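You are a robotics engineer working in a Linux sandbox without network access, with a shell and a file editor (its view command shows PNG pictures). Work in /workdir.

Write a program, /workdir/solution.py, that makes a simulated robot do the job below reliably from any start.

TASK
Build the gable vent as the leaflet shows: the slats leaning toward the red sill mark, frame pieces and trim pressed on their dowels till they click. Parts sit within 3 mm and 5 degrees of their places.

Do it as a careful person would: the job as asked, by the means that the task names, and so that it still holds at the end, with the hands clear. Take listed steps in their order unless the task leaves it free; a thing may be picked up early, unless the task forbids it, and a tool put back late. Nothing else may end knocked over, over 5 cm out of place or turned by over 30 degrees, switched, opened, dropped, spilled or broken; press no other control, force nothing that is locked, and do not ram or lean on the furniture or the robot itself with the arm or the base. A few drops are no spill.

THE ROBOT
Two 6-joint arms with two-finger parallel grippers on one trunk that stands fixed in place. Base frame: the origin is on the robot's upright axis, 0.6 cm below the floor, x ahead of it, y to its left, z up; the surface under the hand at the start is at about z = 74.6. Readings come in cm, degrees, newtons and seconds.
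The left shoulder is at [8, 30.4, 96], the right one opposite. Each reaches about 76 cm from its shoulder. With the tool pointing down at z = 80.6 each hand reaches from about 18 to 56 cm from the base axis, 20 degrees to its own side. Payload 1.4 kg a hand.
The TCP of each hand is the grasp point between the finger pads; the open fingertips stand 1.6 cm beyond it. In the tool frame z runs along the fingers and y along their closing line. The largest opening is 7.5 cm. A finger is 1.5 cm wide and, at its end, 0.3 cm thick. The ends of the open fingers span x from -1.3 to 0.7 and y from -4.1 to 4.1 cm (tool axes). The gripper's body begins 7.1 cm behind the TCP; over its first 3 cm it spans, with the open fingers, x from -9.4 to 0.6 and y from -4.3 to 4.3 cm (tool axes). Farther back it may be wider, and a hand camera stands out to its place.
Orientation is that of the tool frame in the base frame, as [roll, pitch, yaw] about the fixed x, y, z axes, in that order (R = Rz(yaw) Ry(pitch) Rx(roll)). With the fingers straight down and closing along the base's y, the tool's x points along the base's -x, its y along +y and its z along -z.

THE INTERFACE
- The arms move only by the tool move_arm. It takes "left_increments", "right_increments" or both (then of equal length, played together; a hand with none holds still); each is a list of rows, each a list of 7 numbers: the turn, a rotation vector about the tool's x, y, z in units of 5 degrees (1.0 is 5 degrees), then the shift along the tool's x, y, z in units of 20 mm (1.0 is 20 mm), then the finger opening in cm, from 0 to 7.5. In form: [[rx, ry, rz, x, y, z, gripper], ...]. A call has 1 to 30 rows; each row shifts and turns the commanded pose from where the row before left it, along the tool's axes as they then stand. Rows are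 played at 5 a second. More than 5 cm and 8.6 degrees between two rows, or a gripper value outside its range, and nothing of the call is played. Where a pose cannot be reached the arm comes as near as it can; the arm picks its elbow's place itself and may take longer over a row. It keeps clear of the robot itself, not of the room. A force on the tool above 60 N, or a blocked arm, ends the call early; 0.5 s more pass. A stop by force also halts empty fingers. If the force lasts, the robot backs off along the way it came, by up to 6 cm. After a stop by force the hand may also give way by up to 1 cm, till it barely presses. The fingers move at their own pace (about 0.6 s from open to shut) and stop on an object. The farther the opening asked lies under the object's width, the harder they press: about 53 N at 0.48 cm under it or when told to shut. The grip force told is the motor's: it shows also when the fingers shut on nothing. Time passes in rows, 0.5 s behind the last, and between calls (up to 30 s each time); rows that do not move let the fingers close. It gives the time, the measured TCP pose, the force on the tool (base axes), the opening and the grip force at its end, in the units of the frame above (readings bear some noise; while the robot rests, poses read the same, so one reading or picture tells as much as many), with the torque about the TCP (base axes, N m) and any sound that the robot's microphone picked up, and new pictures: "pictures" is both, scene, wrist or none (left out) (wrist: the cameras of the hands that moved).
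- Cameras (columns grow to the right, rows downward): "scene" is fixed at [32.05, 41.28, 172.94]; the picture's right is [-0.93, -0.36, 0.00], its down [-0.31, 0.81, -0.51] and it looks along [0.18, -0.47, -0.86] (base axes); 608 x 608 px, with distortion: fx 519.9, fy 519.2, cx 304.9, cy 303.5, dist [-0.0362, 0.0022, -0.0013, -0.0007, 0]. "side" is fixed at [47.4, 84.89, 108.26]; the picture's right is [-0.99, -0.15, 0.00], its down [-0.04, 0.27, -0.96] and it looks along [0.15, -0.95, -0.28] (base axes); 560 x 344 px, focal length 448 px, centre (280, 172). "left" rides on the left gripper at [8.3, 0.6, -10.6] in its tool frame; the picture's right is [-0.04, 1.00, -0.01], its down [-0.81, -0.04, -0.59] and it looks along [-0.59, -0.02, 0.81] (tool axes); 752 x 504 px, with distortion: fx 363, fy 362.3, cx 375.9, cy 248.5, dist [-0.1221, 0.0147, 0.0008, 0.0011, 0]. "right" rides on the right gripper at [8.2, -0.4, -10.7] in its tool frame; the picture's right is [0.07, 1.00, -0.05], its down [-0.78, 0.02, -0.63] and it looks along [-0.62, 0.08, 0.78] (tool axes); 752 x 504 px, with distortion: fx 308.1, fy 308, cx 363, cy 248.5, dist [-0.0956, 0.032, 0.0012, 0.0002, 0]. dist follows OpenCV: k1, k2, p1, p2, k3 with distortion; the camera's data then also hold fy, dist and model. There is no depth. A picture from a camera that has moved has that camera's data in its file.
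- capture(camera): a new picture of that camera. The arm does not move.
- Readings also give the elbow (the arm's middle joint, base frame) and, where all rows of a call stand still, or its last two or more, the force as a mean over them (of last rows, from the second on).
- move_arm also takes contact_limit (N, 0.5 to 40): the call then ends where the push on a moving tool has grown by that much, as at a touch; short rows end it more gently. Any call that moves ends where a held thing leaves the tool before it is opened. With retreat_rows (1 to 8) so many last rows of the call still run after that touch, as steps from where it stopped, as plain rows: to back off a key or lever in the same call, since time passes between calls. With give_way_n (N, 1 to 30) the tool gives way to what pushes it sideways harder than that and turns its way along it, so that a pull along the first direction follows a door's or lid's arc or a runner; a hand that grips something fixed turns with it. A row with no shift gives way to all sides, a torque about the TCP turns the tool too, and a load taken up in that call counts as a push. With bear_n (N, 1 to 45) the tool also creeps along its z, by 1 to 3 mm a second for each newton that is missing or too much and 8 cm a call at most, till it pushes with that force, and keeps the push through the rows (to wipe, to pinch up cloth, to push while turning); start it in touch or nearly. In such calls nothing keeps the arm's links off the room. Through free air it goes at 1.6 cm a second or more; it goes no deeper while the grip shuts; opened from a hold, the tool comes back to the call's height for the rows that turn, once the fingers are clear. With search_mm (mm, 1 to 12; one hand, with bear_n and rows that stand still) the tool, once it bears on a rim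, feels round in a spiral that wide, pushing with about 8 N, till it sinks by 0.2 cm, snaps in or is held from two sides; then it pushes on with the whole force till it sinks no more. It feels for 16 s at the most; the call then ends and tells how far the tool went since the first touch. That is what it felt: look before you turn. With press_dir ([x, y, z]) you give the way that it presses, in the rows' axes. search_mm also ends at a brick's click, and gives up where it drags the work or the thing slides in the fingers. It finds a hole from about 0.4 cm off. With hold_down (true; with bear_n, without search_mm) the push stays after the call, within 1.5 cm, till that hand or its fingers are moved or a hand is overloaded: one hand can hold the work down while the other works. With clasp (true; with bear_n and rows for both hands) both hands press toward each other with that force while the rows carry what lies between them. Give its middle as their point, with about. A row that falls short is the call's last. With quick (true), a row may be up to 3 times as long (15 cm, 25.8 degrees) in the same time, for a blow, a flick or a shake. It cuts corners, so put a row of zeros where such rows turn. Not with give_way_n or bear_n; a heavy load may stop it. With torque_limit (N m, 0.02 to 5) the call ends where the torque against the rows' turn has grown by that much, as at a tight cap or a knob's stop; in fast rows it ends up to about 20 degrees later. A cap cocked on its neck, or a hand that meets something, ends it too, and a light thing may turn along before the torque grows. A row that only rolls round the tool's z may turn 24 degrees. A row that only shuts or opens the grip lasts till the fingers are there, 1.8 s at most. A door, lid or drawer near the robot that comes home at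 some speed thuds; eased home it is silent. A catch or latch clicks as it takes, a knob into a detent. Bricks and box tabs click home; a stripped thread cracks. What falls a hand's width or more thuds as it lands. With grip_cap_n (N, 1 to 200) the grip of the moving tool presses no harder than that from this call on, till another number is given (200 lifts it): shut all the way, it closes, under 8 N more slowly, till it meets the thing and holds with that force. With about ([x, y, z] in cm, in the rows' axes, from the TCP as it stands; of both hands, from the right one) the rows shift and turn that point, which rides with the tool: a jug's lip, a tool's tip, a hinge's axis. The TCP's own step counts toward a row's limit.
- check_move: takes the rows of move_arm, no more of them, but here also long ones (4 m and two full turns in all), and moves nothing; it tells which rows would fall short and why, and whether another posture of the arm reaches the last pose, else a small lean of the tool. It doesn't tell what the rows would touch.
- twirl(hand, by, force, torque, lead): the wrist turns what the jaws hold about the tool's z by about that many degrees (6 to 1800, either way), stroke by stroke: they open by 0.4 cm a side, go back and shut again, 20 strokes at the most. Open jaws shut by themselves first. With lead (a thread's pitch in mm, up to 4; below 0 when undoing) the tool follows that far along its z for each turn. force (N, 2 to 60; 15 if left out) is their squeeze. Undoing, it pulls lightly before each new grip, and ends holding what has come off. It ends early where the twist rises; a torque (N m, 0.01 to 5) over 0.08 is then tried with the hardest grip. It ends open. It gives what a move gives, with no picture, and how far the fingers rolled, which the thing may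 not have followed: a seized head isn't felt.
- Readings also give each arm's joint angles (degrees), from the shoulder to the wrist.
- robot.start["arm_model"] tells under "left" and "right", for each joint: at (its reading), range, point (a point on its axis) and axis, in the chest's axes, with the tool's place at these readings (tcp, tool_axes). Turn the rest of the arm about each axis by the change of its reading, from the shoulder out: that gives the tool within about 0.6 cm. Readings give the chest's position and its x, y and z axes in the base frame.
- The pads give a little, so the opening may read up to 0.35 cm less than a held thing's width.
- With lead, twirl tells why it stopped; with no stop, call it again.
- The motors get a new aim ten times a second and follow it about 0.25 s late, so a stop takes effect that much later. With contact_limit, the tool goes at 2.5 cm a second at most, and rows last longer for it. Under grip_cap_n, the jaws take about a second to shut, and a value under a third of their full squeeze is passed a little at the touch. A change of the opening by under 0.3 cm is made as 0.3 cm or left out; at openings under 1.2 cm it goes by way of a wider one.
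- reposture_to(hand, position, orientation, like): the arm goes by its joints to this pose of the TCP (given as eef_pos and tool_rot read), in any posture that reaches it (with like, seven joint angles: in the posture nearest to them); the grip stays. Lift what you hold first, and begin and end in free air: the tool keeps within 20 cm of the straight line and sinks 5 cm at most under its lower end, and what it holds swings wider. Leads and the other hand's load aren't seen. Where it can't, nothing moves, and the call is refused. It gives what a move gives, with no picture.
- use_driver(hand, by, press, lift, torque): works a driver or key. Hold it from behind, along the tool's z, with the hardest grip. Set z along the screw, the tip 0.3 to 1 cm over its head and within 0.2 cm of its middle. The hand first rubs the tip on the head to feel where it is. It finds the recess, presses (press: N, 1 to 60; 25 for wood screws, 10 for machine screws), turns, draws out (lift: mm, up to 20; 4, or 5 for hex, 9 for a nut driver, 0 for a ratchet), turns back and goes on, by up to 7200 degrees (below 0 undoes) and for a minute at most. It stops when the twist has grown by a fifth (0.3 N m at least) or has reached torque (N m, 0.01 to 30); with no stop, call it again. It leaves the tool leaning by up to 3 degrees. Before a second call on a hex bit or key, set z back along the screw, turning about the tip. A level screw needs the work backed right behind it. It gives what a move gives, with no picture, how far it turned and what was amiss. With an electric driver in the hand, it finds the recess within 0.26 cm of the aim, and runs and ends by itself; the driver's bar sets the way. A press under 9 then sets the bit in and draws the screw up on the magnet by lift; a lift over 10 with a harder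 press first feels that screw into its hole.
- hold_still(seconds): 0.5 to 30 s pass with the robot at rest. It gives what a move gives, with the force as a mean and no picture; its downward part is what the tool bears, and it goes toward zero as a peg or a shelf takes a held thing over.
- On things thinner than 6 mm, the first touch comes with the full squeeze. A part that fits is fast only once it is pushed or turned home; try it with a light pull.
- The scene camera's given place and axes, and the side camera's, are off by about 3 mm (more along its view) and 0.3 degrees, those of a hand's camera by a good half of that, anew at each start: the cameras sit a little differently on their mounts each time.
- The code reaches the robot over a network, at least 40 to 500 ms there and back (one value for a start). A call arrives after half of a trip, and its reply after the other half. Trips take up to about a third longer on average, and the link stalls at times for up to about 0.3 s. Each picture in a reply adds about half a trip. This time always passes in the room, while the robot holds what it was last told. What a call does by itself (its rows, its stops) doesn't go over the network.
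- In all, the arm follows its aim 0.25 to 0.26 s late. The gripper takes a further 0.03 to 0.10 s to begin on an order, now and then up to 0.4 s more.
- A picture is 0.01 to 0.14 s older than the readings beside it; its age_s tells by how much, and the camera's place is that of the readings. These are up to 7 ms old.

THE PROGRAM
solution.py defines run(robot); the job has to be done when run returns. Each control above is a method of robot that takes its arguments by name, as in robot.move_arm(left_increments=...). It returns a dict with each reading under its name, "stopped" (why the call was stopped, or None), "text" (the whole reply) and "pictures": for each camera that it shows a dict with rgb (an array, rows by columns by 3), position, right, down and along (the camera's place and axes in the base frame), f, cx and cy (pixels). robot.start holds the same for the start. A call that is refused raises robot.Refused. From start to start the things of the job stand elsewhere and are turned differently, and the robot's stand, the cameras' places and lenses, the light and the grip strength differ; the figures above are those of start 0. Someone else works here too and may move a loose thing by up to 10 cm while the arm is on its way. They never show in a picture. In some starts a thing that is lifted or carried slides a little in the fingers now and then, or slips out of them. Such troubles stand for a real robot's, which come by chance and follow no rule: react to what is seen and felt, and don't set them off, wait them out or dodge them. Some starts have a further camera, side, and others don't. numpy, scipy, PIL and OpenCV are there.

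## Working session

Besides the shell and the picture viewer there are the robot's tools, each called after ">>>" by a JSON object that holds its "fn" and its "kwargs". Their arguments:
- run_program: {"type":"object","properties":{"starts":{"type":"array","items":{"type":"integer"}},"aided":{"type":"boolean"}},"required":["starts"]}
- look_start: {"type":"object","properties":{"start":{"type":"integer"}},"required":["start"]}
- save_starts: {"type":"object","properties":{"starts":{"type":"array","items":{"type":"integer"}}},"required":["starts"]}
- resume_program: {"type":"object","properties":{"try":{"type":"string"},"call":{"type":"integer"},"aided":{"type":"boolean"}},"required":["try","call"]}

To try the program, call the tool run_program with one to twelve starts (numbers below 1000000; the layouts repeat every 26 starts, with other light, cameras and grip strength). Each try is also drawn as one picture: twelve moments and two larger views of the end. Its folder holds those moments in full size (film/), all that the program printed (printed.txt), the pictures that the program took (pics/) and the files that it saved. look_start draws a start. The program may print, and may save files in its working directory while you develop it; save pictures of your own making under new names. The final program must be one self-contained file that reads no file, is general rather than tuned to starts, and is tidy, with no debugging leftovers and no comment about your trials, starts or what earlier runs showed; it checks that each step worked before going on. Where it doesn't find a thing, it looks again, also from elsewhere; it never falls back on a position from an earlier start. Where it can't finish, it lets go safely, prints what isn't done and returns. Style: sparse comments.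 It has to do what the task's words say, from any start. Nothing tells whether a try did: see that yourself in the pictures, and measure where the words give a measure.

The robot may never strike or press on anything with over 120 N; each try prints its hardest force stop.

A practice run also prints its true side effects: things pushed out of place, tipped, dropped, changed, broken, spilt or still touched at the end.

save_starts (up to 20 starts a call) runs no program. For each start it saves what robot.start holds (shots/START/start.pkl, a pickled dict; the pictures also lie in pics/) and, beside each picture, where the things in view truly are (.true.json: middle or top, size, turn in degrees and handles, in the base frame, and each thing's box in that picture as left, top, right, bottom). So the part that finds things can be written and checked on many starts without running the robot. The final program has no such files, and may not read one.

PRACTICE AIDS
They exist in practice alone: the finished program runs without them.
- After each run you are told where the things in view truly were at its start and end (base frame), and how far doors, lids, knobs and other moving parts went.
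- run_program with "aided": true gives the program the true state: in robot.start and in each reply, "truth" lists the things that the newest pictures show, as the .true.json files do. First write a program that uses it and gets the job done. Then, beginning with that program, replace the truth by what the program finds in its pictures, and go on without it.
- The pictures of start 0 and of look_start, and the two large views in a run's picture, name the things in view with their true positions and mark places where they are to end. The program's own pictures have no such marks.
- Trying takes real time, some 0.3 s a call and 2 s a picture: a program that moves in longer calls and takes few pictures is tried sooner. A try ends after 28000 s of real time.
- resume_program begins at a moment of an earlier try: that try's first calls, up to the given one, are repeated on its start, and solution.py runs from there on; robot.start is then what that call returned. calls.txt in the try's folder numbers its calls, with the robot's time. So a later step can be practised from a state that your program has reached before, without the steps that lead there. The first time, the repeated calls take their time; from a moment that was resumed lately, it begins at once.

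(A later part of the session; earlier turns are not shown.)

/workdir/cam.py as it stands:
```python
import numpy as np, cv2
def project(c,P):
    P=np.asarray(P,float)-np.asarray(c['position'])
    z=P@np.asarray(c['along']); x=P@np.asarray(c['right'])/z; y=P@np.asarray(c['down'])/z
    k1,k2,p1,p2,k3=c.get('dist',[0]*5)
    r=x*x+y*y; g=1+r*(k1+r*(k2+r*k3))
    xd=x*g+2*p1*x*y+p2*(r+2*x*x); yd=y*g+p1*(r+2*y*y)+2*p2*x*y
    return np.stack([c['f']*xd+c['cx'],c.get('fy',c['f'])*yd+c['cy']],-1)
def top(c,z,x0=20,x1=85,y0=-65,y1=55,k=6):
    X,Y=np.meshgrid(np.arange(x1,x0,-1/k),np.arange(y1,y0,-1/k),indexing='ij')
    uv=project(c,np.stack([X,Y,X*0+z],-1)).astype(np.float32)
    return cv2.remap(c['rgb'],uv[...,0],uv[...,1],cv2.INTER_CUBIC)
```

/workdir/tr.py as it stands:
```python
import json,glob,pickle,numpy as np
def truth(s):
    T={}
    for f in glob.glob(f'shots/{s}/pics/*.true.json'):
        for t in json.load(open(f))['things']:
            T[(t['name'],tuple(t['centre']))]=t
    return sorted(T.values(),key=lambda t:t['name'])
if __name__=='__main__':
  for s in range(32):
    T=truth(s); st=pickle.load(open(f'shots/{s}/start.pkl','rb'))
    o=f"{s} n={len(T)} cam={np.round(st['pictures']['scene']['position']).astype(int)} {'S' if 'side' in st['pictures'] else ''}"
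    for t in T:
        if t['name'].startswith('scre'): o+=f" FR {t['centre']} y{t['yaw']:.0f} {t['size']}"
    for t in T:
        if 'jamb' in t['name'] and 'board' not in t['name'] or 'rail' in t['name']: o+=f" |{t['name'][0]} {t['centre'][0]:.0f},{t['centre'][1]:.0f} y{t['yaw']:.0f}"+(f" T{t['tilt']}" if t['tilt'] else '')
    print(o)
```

```bash
cd /workdir && cat > kin.py <<'E'
import numpy as np
from scipy.spatial.transform import Rotation as Ro
np.set_printoptions(precision=2,suppress=True,linewidth=160)
SIDE={'left':1,'right':-1}
def rot(ax,deg):
    v=np.zeros(3); v['xyz'.index(ax)]=np.radians(deg); return Ro.from_rotvec(v).as_matrix()
DOWN=np.diag([-1.,1,-1])
def pose(R=np.eye(3),p=(0,0,0)):
    T=np.eye(4);T[:3,:3]=R;T[:3,3]=p;return T
inv=np.linalg.inv
def joints(r,h):
    q=r[h+'_joint angles'];s=SIDE[h]
    return np.array([-s*q[0],q[1],q[3]-90,q[4]-90,s*(q[5]-90),s*q[6]])
def fk(h,q):
    return pose(rot('z',q[0]),(6,30*SIDE[h],96))@pose(rot('y',q[1]),(2,0,0))@pose(rot('y',q[2]),(0,0,26.4))@pose(rot('y',q[3]),(24.5,0,6))@pose(rot('x',q[4])@rot('z',q[5]),(0,0,-7.4))@pose(DOWN,(-4.4,0,-16.63))
def ik(h,T):
    W=T[:3,3]-4.4*T[:3,0]-16.63*T[:3,2]-(6,30*SIDE[h],96)
    f=np.degrees(np.arctan2(W[1],W[0]))
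    t,a,b=Ro.from_matrix(rot('z',-f)@T[:3,:3]@DOWN).as_euler('YXZ',degrees=True)
    x=np.hypot(W[0],W[1])-2+7.4*np.sin(np.radians(t));z=W[2]+7.4*np.cos(np.radians(t))
    l1,l2=26.4,np.hypot(24.5,6);d=np.hypot(x,z)
    if d>l1+l2-.05: return None
    e=np.degrees(np.arccos((d*d-l1*l1-l2*l2)/2/l1/l2))
    q1=np.degrees(np.arctan2(x,z)-np.arccos((d*d+l1*l1-l2*l2)/2/l1/d))
    q2=e+13.76-90
    q=np.array([f,q1,q2,t-q1-q2,a,b])
    if q[3]>-2 or abs(a)>88 or abs(b)>118 or q2>85: return None
    return q
def tcp(r,h): return pose(Ro.from_euler('xyz',r[h+'_tool_rot'],degrees=True).as_matrix(),r[h+'_eef_pos'])
class Dev:
    def __init__(s,robot): s.robot=robot;s.r=robot.start;s.g={h:(7.5 if s.r[h+'_gripper_force']<5 else 0) for h in SIDE}
    def T(s,h): return tcp(s.r,h)
    def rows(s,A,B,g,step=3,n=None):
        w=Ro.from_matrix(A[:3,:3].T@B[:3,:3]).as_rotvec();d=B[:3,3]-A[:3,3]
        n=n or int(max(1,np.ceil(np.linalg.norm(d)/step),np.ceil(np.degrees(np.linalg.norm(w))/7)))
        return [[*map(float,np.degrees(w)/n/5),*map(float,(A[:3,:3]@Ro.from_rotvec(w*i/n).as_matrix()).T@d/n/2),g] for i in range(n)]
    def go(s,h,B,g=None,it=1,step=3,**k):
        if g is not None: s.g[h]=g
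        for _ in range(it):
            rows=s.rows(s.T(h),B,s.g[h],step)
            for i in range(0,len(rows),30):
                s.r=s.robot.move_arm(**{h+'_increments':rows[i:i+30]},**k)
                if s.r['stopped']: print('STOP',s.r['stopped']);return
    def by(s,h,d,**k):
        B=s.T(h);B[:3,3]+=d;s.go(h,B,**k)
    def grip(s,h,g,n=1,**k):
        s.g[h]=g;s.r=s.robot.move_arm(**{h+'_increments':[[0]*6+[g]]*n},**k)
    def show(s,h,tag=''):
        r=s.r;print(tag,r['time_s'],r[h+'_eef_pos'],r[h+'_tool_rot'],'F',r[h+'_contact_force'],'w',r[h+'_width'],r[h+'_gripper_force'],{k:v for k,v in r.items() if not k.startswith(('left_','right_','chest','left joints','right joints')) and k not in('text','time_s','truth','pictures') and v})
    def pic(s,c):
        r=s.robot.capture(camera=c);s.truth=r.get('truth');return r['pictures'][c]
def tool(p,az=0,tilt=0,side=0,roll=0): return pose(rot('z',az)@rot('y',-tilt)@rot('x',side)@rot('z',roll)@DOWN,p)
E
cat > solution.py <<'E'
import sys; sys.path.insert(0,'/workdir')
from kin import *
def run(robot):
    d=Dev(robot);h='left'
    print(fk(h,joints(d.r,h))-d.T(h), ik(h,d.T(h))-joints(d.r,h))
    d.go(h,tool((42,20,92),0,10));d.show(h)
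    d.go(h,tool((42,20,92),0,10));d.show(h)
    for ax in range(3):
        p0=d.T(h)[:3,3];o=[]
        for st in [.1]*8+[-.1]*12+[0,0]:
            v=np.zeros(3);v[ax]=st;d.by(h,v);o.append((d.T(h)[:3,3]-p0)[ax])
        print(ax,np.array(o),d.T(h)[:3,3]-p0)
    d.pic(h)
    for T in [tool((48,19,87),-70,20),tool((46,12,87),-80,30),tool((50,-3,87),-50,30)]:
        print(ik(h,T));d.go(h,T,it=2);d.show(h);d.pic(h)
    d.go(h,tool((30,40,96),0,10))
    h='right'
    for T in [tool((48,-15,90),0,20),tool((50,-14,81),0,25),tool((55,-15,90),0,30),tool((55,-36,88),0,25),tool((42,-40,87),80,0),tool((62,-10,98),20,65)]:
        print(ik(h,T));d.go(h,T,it=2);d.show(h);d.pic(h)
E
```

```text
(no output)
```

>>> {"fn": "run_program", "kwargs": {"starts": [0]}}

```text
start 0: the program ran to its end; ended at 91 s after 97 calls; force stops 0; side effects: none; picture: runs/004_start0/film.png
truly, at the start (base frame, cm): screened back frame middle [58.8, -15.2, 75.6], turned -94.0 degrees; cedar slat middle [32.6, -37.8, 77.9], turned 98.0 degrees; cedar slat middle [36.8, -36.8, 77.9], turned 90.0 degrees; cedar slat middle [40.3, -36.8, 77.9], turned 90.0 degrees; cedar slat middle [43.9, -36.8, 77.9], turned 90.0 degrees; cedar slat middle [47.4, -36.8, 77.9], turned 90.0 degrees; left jamb middle [47.8, 17.9, 78.2], turned 84.0 degrees; right jamb middle [51.5, 8.0, 78.2], turned -102.0 degrees; frame rail middle [51.9, -36.8, 78.2], turned -99.0 degrees; frame rail middle [58.8, -35.8, 78.2], turned 82.0 degrees; long trim middle [55.6, 30.6, 76.1], turned -91.0 degrees; long trim middle [49.3, 24.3, 76.1], turned 82.0 degrees; short trim middle [34.7, -50.7, 76.1], turned 12.0 degrees; short trim middle [61.3, -52.7, 76.1], turned 104.0 degrees; slat board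 middle [46.1, -41.3, 76.9], turned -90.0 degrees; jamb board middle [48.6, 20.4, 76.9], turned -97.0 degrees
truly, at the end (base frame, cm): screened back frame middle [58.8, -15.2, 75.6], turned -94.0 degrees; cedar slat middle [32.6, -37.8, 77.9], turned 98.0 degrees; cedar slat middle [36.8, -36.8, 77.9], turned 90.0 degrees; cedar slat middle [40.3, -36.8, 77.9], turned 90.0 degrees; cedar slat middle [43.9, -36.8, 77.9], turned 90.0 degrees; cedar slat middle [47.4, -36.8, 77.9], turned 90.0 degrees; left jamb middle [47.8, 17.9, 78.2], turned 84.0 degrees; right jamb middle [51.5, 8.0, 78.2], turned -102.0 degrees; frame rail middle [51.9, -36.8, 78.2], turned -99.0 degrees; frame rail middle [58.8, -35.8, 78.2], turned 82.0 degrees; long trim middle [55.6, 30.6, 76.1], turned -91.0 degrees; long trim middle [49.3, 24.3, 76.1], turned 82.0 degrees; short trim middle [34.7, -50.7, 76.1], turned 12.0 degrees; short trim middle [61.3, -52.7, 76.1], turned 104.0 degrees; gable vent leaflet middle [93.5, -9.3, 87.8], turned -104.0 degrees; jamb board middle [48.6, 20.4, 76.9], turned -97.0 degrees
[[-0.   -0.    0.    0.03]
 [-0.   -0.    0.    0.02]
 [-0.    0.   -0.    0.03]
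 [ 0.    0.    0.    0.  ]] [-0.04  0.01  0.08 -0.    0.   -0.06]
 2.0 [41.55, 20.14, 92.1] [-179.7, 9.1, 179.9] F [-9.2, 2.7, -3.0] w 7.49 0.1 {}
 2.8 [42.05, 19.98, 91.89] [-179.8, 9.8, -180.0] F [-5.2, 2.6, -1.6] w 7.49 0.1 {}
0 [0.08 0.25 0.42 0.43 0.54 0.76 0.92 0.92 0.92 0.91 0.9  0.86 0.86 0.64 0.51 0.43 0.35 0.18 0.13 0.07 0.07 0.07] [ 0.07 -0.17 -0.34]
1 [ 0.05  0.1   0.13  0.18  0.22  0.23  0.42  0.42  0.42  0.41  0.37  0.26  0.26  0.23  0.12  0.12  0.02 -0.12 -0.16 -0.23 -0.23 -0.23] [-0.29 -0.23 -0.01]
2 [0.   0.04 0.09 0.14 0.31 0.31 0.38 0.44 0.43 0.44 0.43 0.43 0.43 0.42 0.36 0.22 0.23 0.15 0.17 0.03 0.03 0.03] [ 0.18 -0.22  0.03]
[-12.96  33.95  -5.24 -39.91 -16.68 -55.4 ]
 61.1 [47.93, 18.98, 87.01] [179.7, 20.3, 109.9] F [-6.8, 0.5, -0.8] w 7.49 0.1 {}
[-19.08  30.89   1.19 -47.76 -25.91 -57.29]
 63.4 [46.14, 12.04, 87.2] [179.8, 30.3, 99.7] F [4.1, 0.5, -0.4] w 7.49 0.1 {}
[-35.71  49.21 -28.2  -50.24  -7.09 -12.44]
 66.2 [49.91, -3.27, 87.13] [-179.8, 30.3, 129.6] F [-8.1, 6.4, -0.3] w 7.49 0.1 {}
[ 20.35  31.76  -8.16 -42.44  -6.83 -19.21]
 74.1 [47.81, -15.04, 89.97] [179.8, 19.5, 179.9] F [-6.3, -2.9, -0.6] w 7.49 0.1 {}
[ 21.34  39.23   2.25 -64.95  -8.85 -19.5 ]
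 76.5 [50.11, -13.88, 80.74] [-179.8, 25.1, -179.9] F [6.1, 1.3, 1.5] w 7.49 0.1 {}
[ 18.63  38.5  -16.61 -50.57  -9.19 -16.28]
 78.9 [54.84, -15.05, 89.54] [-179.6, 29.2, -179.9] F [8.2, 3.2, -0.6] w 7.49 0.0 {}
[ -7.44  38.71 -13.63 -49.9    3.14   6.75]
 82.1 [55.22, -36.08, 88.33] [-179.9, 25.4, 179.9] F [-3.3, 0.1, 1.9] w 7.49 0.0 {}
[ -8.76  25.89   8.09 -33.98   0.    88.76]
 86.2 [42.0, -40.0, 86.99] [-180.0, 0.0, -99.9] F [9.5, -0.7, -0.4] w 7.49 0.1 {}
[ 19.55  30.07  -0.9  -94.17   0.4    0.19]
 90.5 [61.96, -9.99, 98.0] [-179.6, 65.2, -159.6] F [-6.6, -2.3, -0.2] w 7.49 0.0 {}
```

```bash
cd /workdir && cat > mont.py <<'E'
import sys,cv2,numpy as np,os
def mont(files,out,cols=2,scale=1.0):
    ims=[]
    for f in files:
        im=cv2.imread(f) if isinstance(f,str) else f.copy()
        im=cv2.resize(im,None,fx=scale,fy=scale,interpolation=cv2.INTER_AREA if scale<1 else cv2.INTER_CUBIC)
        if isinstance(f,str): cv2.putText(im,os.path.basename(f)[:-4],(4,14),0,.5,(0,255,255),1)
        ims.append(im)
    H=max(i.shape[0] for i in ims);W=max(i.shape[1] for i in ims);n=-(-len(ims)//cols)
    M=np.zeros((H*n,W*cols,3),np.uint8)
    for k,i in enumerate(ims): M[k//cols*H:k//cols*H+i.shape[0],k%cols*W:k%cols*W+i.shape[1]]=i
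    cv2.imwrite(out,M)
if __name__=='__main__': mont(sys.argv[3:],'/workdir/v/m.png',int(sys.argv[1]),float(sys.argv[2]))
E
ls runs/004_start0/pics/*.png; python3 mont.py 2 1 $(ls runs/004_start0/pics/*.png | grep -v 000_)
```

```text
runs/004_start0/pics/000_left.png
runs/004_start0/pics/000_right.png
runs/004_start0/pics/000_scene.png
runs/004_start0/pics/000_side.png
runs/004_start0/pics/079_left.png
runs/004_start0/pics/083_left.png
runs/004_start0/pics/086_left.png
runs/004_start0/pics/090_left.png
runs/004_start0/pics/095_right.png
runs/004_start0/pics/098_right.png
runs/004_start0/pics/102_right.png
runs/004_start0/pics/105_right.png
runs/004_start0/pics/109_right.png
runs/004_start0/pics/113_right.png
```

View /workdir/v/m.png

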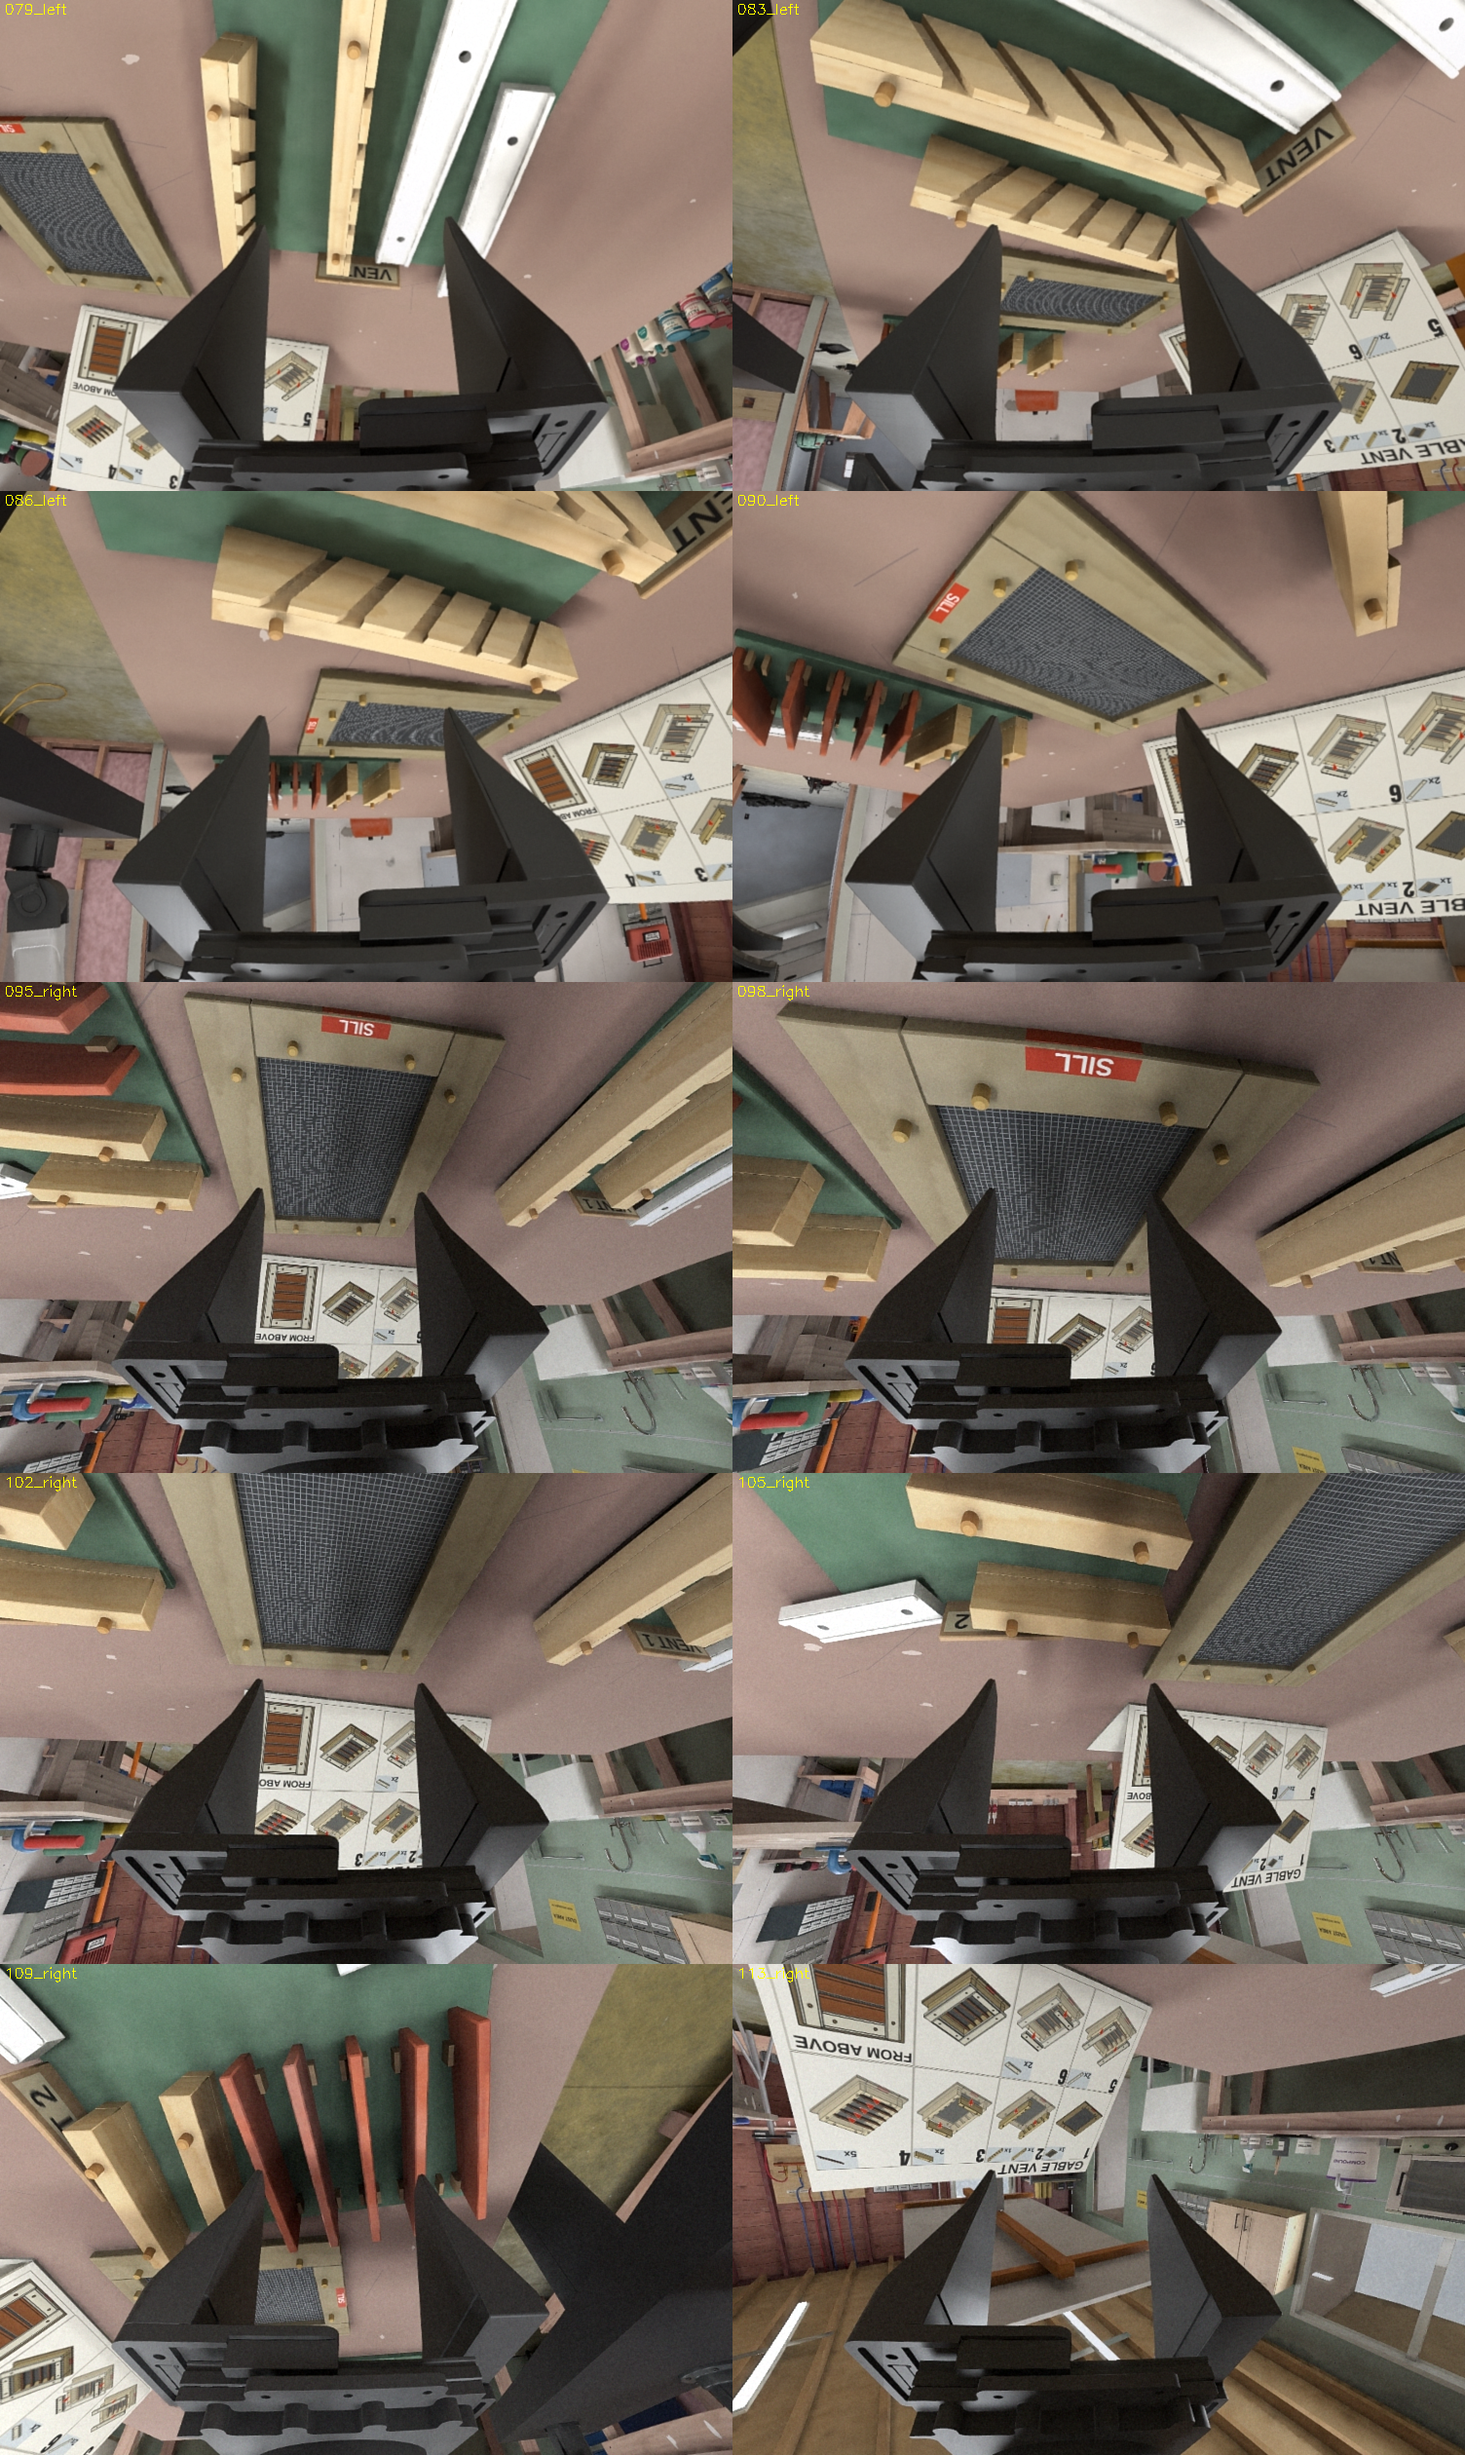

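```bash
cd /workdir && cat > dv.py <<'E'
import json,cv2,numpy as np
from cam import *
from kin import *
def load(f):
    c={k:(np.array(v) if isinstance(v,list) else v) for k,v in json.load(open(f+'.json')).items()}
    c['rgb']=cv2.imread(f+'.png')[...,::-1].copy();return c
def pnp(c,P,uv):
    K=np.array([[c['f'],0,c['cx']],[0,c['fy'],c['cy']],[0,0,1]])
    ok,r,t=cv2.solvePnP(np.array(P,float),np.array(uv,float),K,c['dist'],flags=cv2.SOLVEPNP_SQPNP)
    return pose(cv2.Rodrigues(r)[0],t.ravel())
def camT(c): return pose(np.array([c['right'],c['down'],c['along']]).T,c['position'])
def at(c,T):
    c=dict(c);c['right'],c['down'],c['along'],c['position']=T[:3].T;return c
def plane(c,o,a,b,ra,rb,k):
    A,B=np.meshgrid(np.arange(*ra,1/k),np.arange(rb[1],rb[0],-1/k))
    uv=project(c,np.array(o)+A[...,None]*a+B[...,None]*b).astype(np.float32)
    im=cv2.remap(c['rgb'],uv[...,0],uv[...,1],cv2.INTER_CUBIC)[...,::-1].copy()
    for x in range(ra[0],ra[1]):
        for y in range(rb[0],rb[1]+1): cv2.circle(im,(int((x-ra[0])*k),int((rb[1]-y)*k)),2 if x%5==0 and y%5==0 else 1,(255,0,0),-1)
    return im
E
python3 -c "
from dv import *
from mont import mont
c=load('runs/004_start0/pics/095_right')
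T=pnp(c,[[11,-14,0],[-11,-14,0],[-11,-14,-1.1],[11,-14,-1.1],[6.9,10,0],[-6.9,10,0]],[[189,16],[519,59],[508,53],[197,11],[279,253],[401,255]])
print(camT(c)@T)
a=plane(at(c,inv(T)),(0,0,0),(1,0,0),(0,1,0),(-13,13),(-15,15),25)
c=load('runs/004_start0/pics/083_left');b=cv2.resize(c['rgb'][0:290,70:570,::-1],None,fx=2.2,fy=2.2,interpolation=cv2.INTER_CUBIC)
c=load('runs/004_start0/pics/086_left');e=cv2.resize(c['rgb'][20:220,200:610,::-1],None,fx=2.68,fy=2.68,interpolation=cv2.INTER_CUBIC)
M=np.zeros((1180,1750,3),np.uint8);M[:b.shape[0],:b.shape[1]]=b;M[640:640+e.shape[0],:e.shape[1]]=e;M[:750,1100:]=a
c=load('runs/004_start0/pics/098_right');M[750:1180,1100:]=cv2.resize(c['rgb'][90:176,150:280,::-1],None,fx=5,fy=5,interpolation=cv2.INTER_CUBIC)
cv2.imwrite('v/m.png',M)
"
```

```text
[[ -0.05   0.99  -0.12  59.47]
 [ -1.    -0.05   0.02 -14.61]
 [  0.02   0.12   0.99  76.95]
 [  0.     0.     0.     1.  ]]
```

View /workdir/v/m.png

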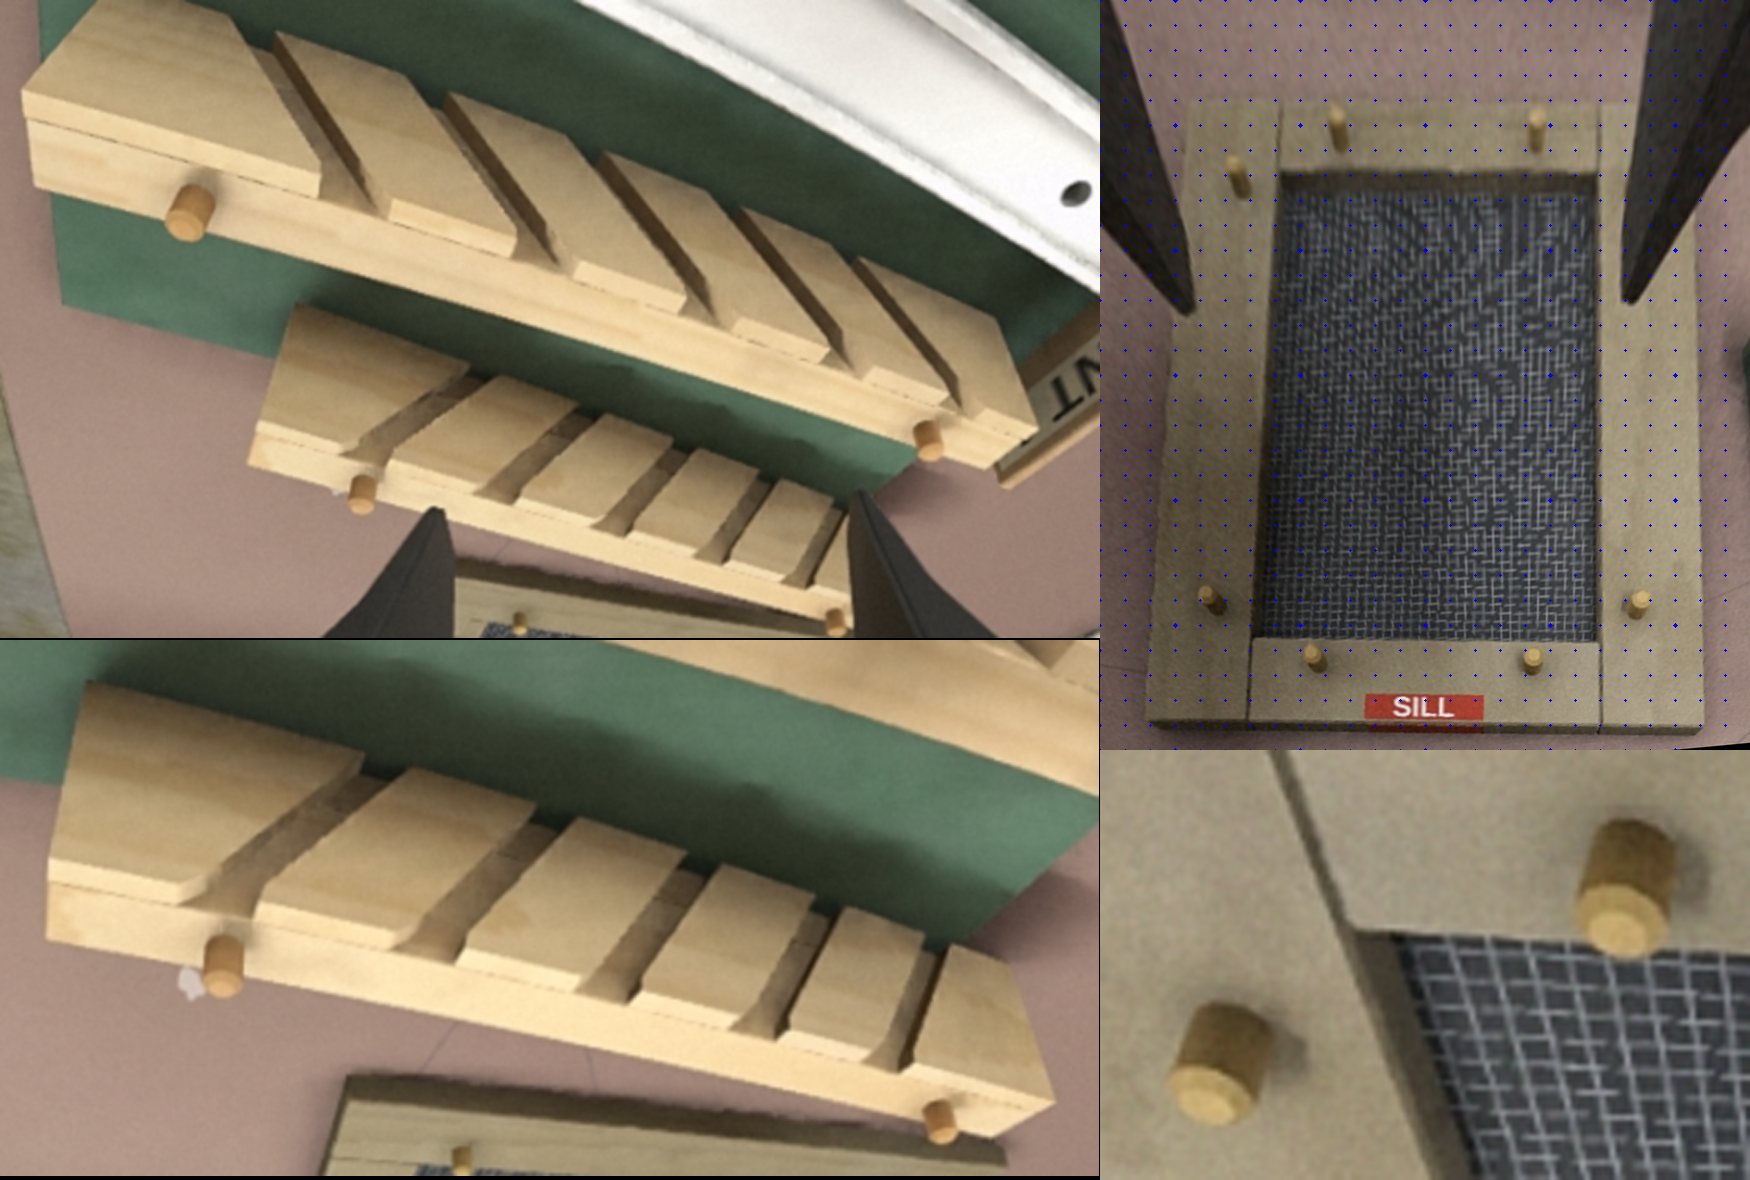

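```bash
cd /workdir && python3 -c "
from dv import *
c=load('runs/004_start0/pics/083_left')
h=4.62
T=pnp(c,[[1.11,12.6,h],[-1.11,12.6,h],[1.11,-12.6,h],[-1.11,-12.6,h],[1.11,-12.6,0]],np.array([[22,92],[35,186],[1038,433],[993,468],[995,316]])/2.2+[70-.27,-.27])
print(camT(c)@T)
a=plane(at(c,inv(T)),(1.11,0,0),(0,1,0),(0,0,1),(-14,14),(-1,6),50)
b=plane(at(c,inv(T)),(0,0,h),(0,1,0),(-1,0,0),(-14,14),(-2,2),50)
c=load('runs/004_start0/pics/095_right')
T=pnp(c,[[11,-14,0],[-11,-14,0],[-11,-14,-1.1],[11,-14,-1.1],[6.9,10.75,0],[-6.9,10.75,0]],[[189,16],[519,59],[508,53],[197,11],[279,253],[401,255]])
M=np.zeros((1050,1400,3),np.uint8);M[:550]=np.vstack([b,a])
M[550:,:900]=cv2.resize(c['rgb'][180:280,260:440,::-1],None,fx=5,fy=5,interpolation=cv2.INTER_CUBIC)
c=load('runs/004_start0/pics/105_right')
M[550:800,900:]=cv2.resize(c['rgb'][90:190,35:235,::-1],None,fx=2.5,fy=2.5,interpolation=cv2.INTER_CUBIC)
c=load('runs/004_start0/pics/079_left')
M[800:,900:]=cv2.resize(c['rgb'][70:170,420:620,::-1],None,fx=2.5,fy=2.5,interpolation=cv2.INTER_CUBIC)
cv2.imwrite('v/m.png',M)
"
```

```text
[[ 0.17 -0.98  0.05 47.74]
 [ 0.99  0.16 -0.05 18.33]
 [ 0.04  0.06  1.   74.95]
 [ 0.    0.    0.    1.  ]]
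```

View /workdir/v/m.png

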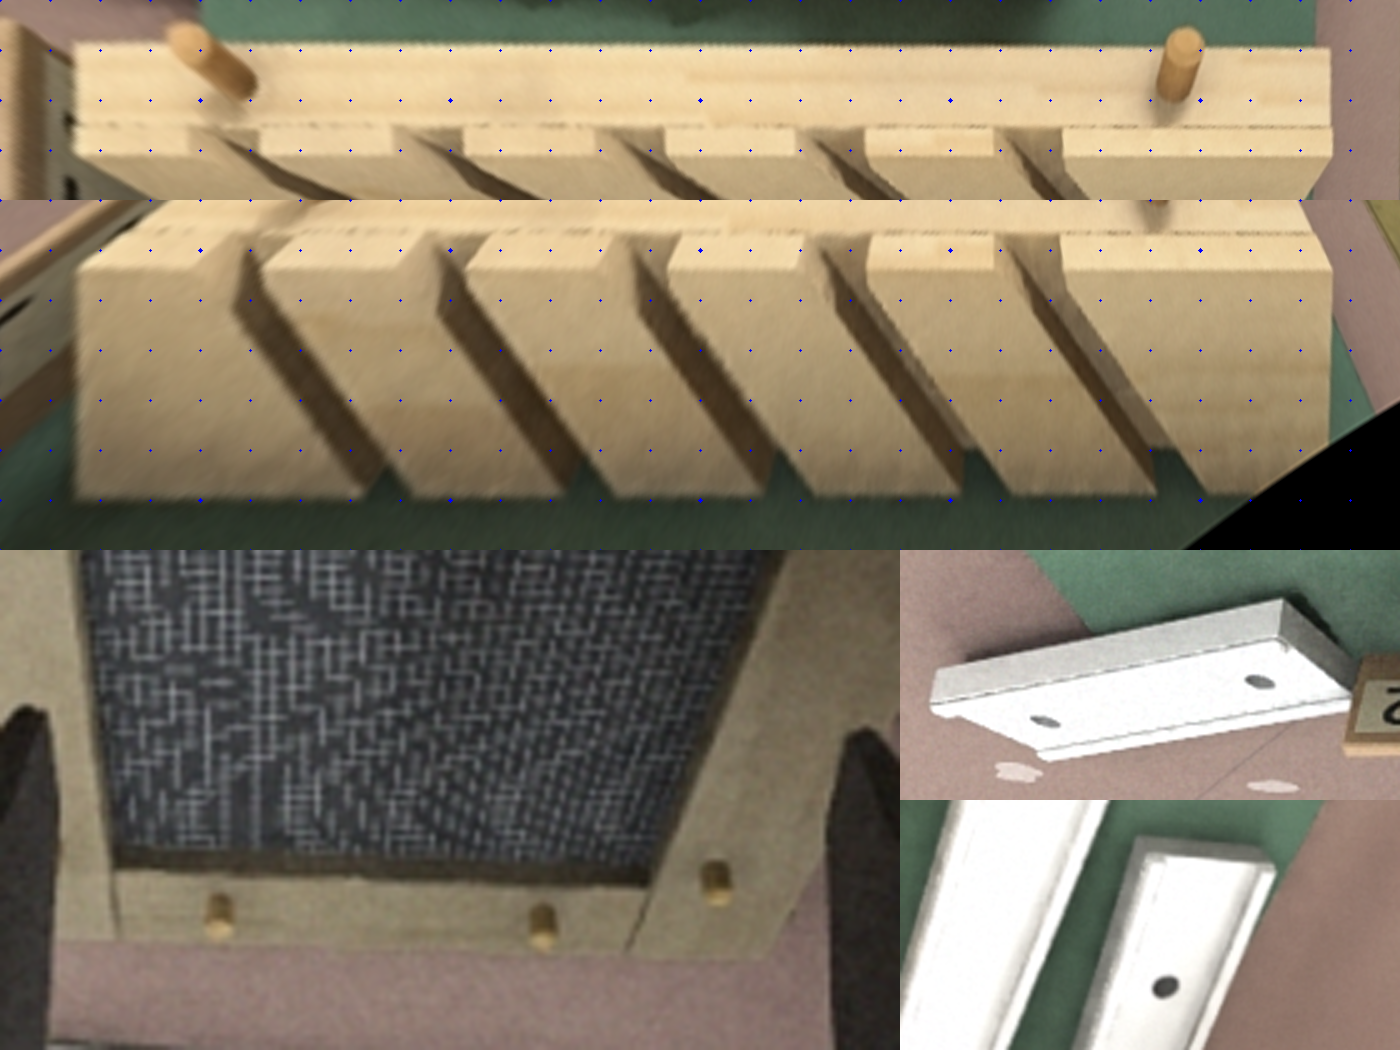

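```bash
cd /workdir && python3 -c "
from dv import *
from tr import *
from mont import mont
ims=[]
for s in range(32):
    c=load(f'shots/{s}/pics/000_scene')
    fr=[t for t in truth(s) if t['name'][:3]=='scr'][0]
    o=np.array([82,fr['centre'][1],75.]);a=np.array([0,-1,0]);b=np.array([.57,0,.82])
    A,B=np.meshgrid(np.arange(-38,36,1/6),np.arange(40,-4,-1/6))
    uv=project(c,o+A[...,None]*a+B[...,None]*b).astype(np.float32)
    ims.append(cv2.remap(c['rgb'],uv[...,0],uv[...,1],cv2.INTER_CUBIC)[...,::-1].copy())
mont(ims[:28],'v/m.png',4)
"
cat > solution.py <<'E'
import sys; sys.path.insert(0,'/workdir')
from kin import *
def run(robot):
    d=Dev(robot);h='right'
    F=pose(rot('z',-94),(58.8,-15.2,75.7))
    p=(F@[4.35,-11.7,0,1])[:3]
    d.go(h,tool(p+[0,0,8],0,15),g=3,it=2)
    d.go(h,tool(p+[0,0,3.5],0,15),it=2);d.pic(h)
    d.by(h,[0,0,-3],contact_limit=6,step=.3);d.show(h,'touch');d.pic(h)
    d.by(h,[0,0,.3]);d.show(h)
    d.grip(h,0);d.show(h)
    d.by(h,[-10,3,0],step=.7);d.show(h);d.pic(h);print(d.truth[0])
    T=d.T(h);T[:3,:3]=rot('z',10)@T[:3,:3];d.go(h,T);d.show(h);d.pic('scene');print(d.truth[0])
    d.by(h,[-6,0,0],step=.7);d.show(h);d.pic('scene');print(d.truth[0])
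    d.by(h,[0,0,5],step=.7);d.show(h);d.pic('side');print(d.truth[0])
    d.by(h,[0,0,-5],step=.7);d.show(h)
    d.grip(h,3);d.by(h,[0,0,10])
E
```

```text
(no output)
```

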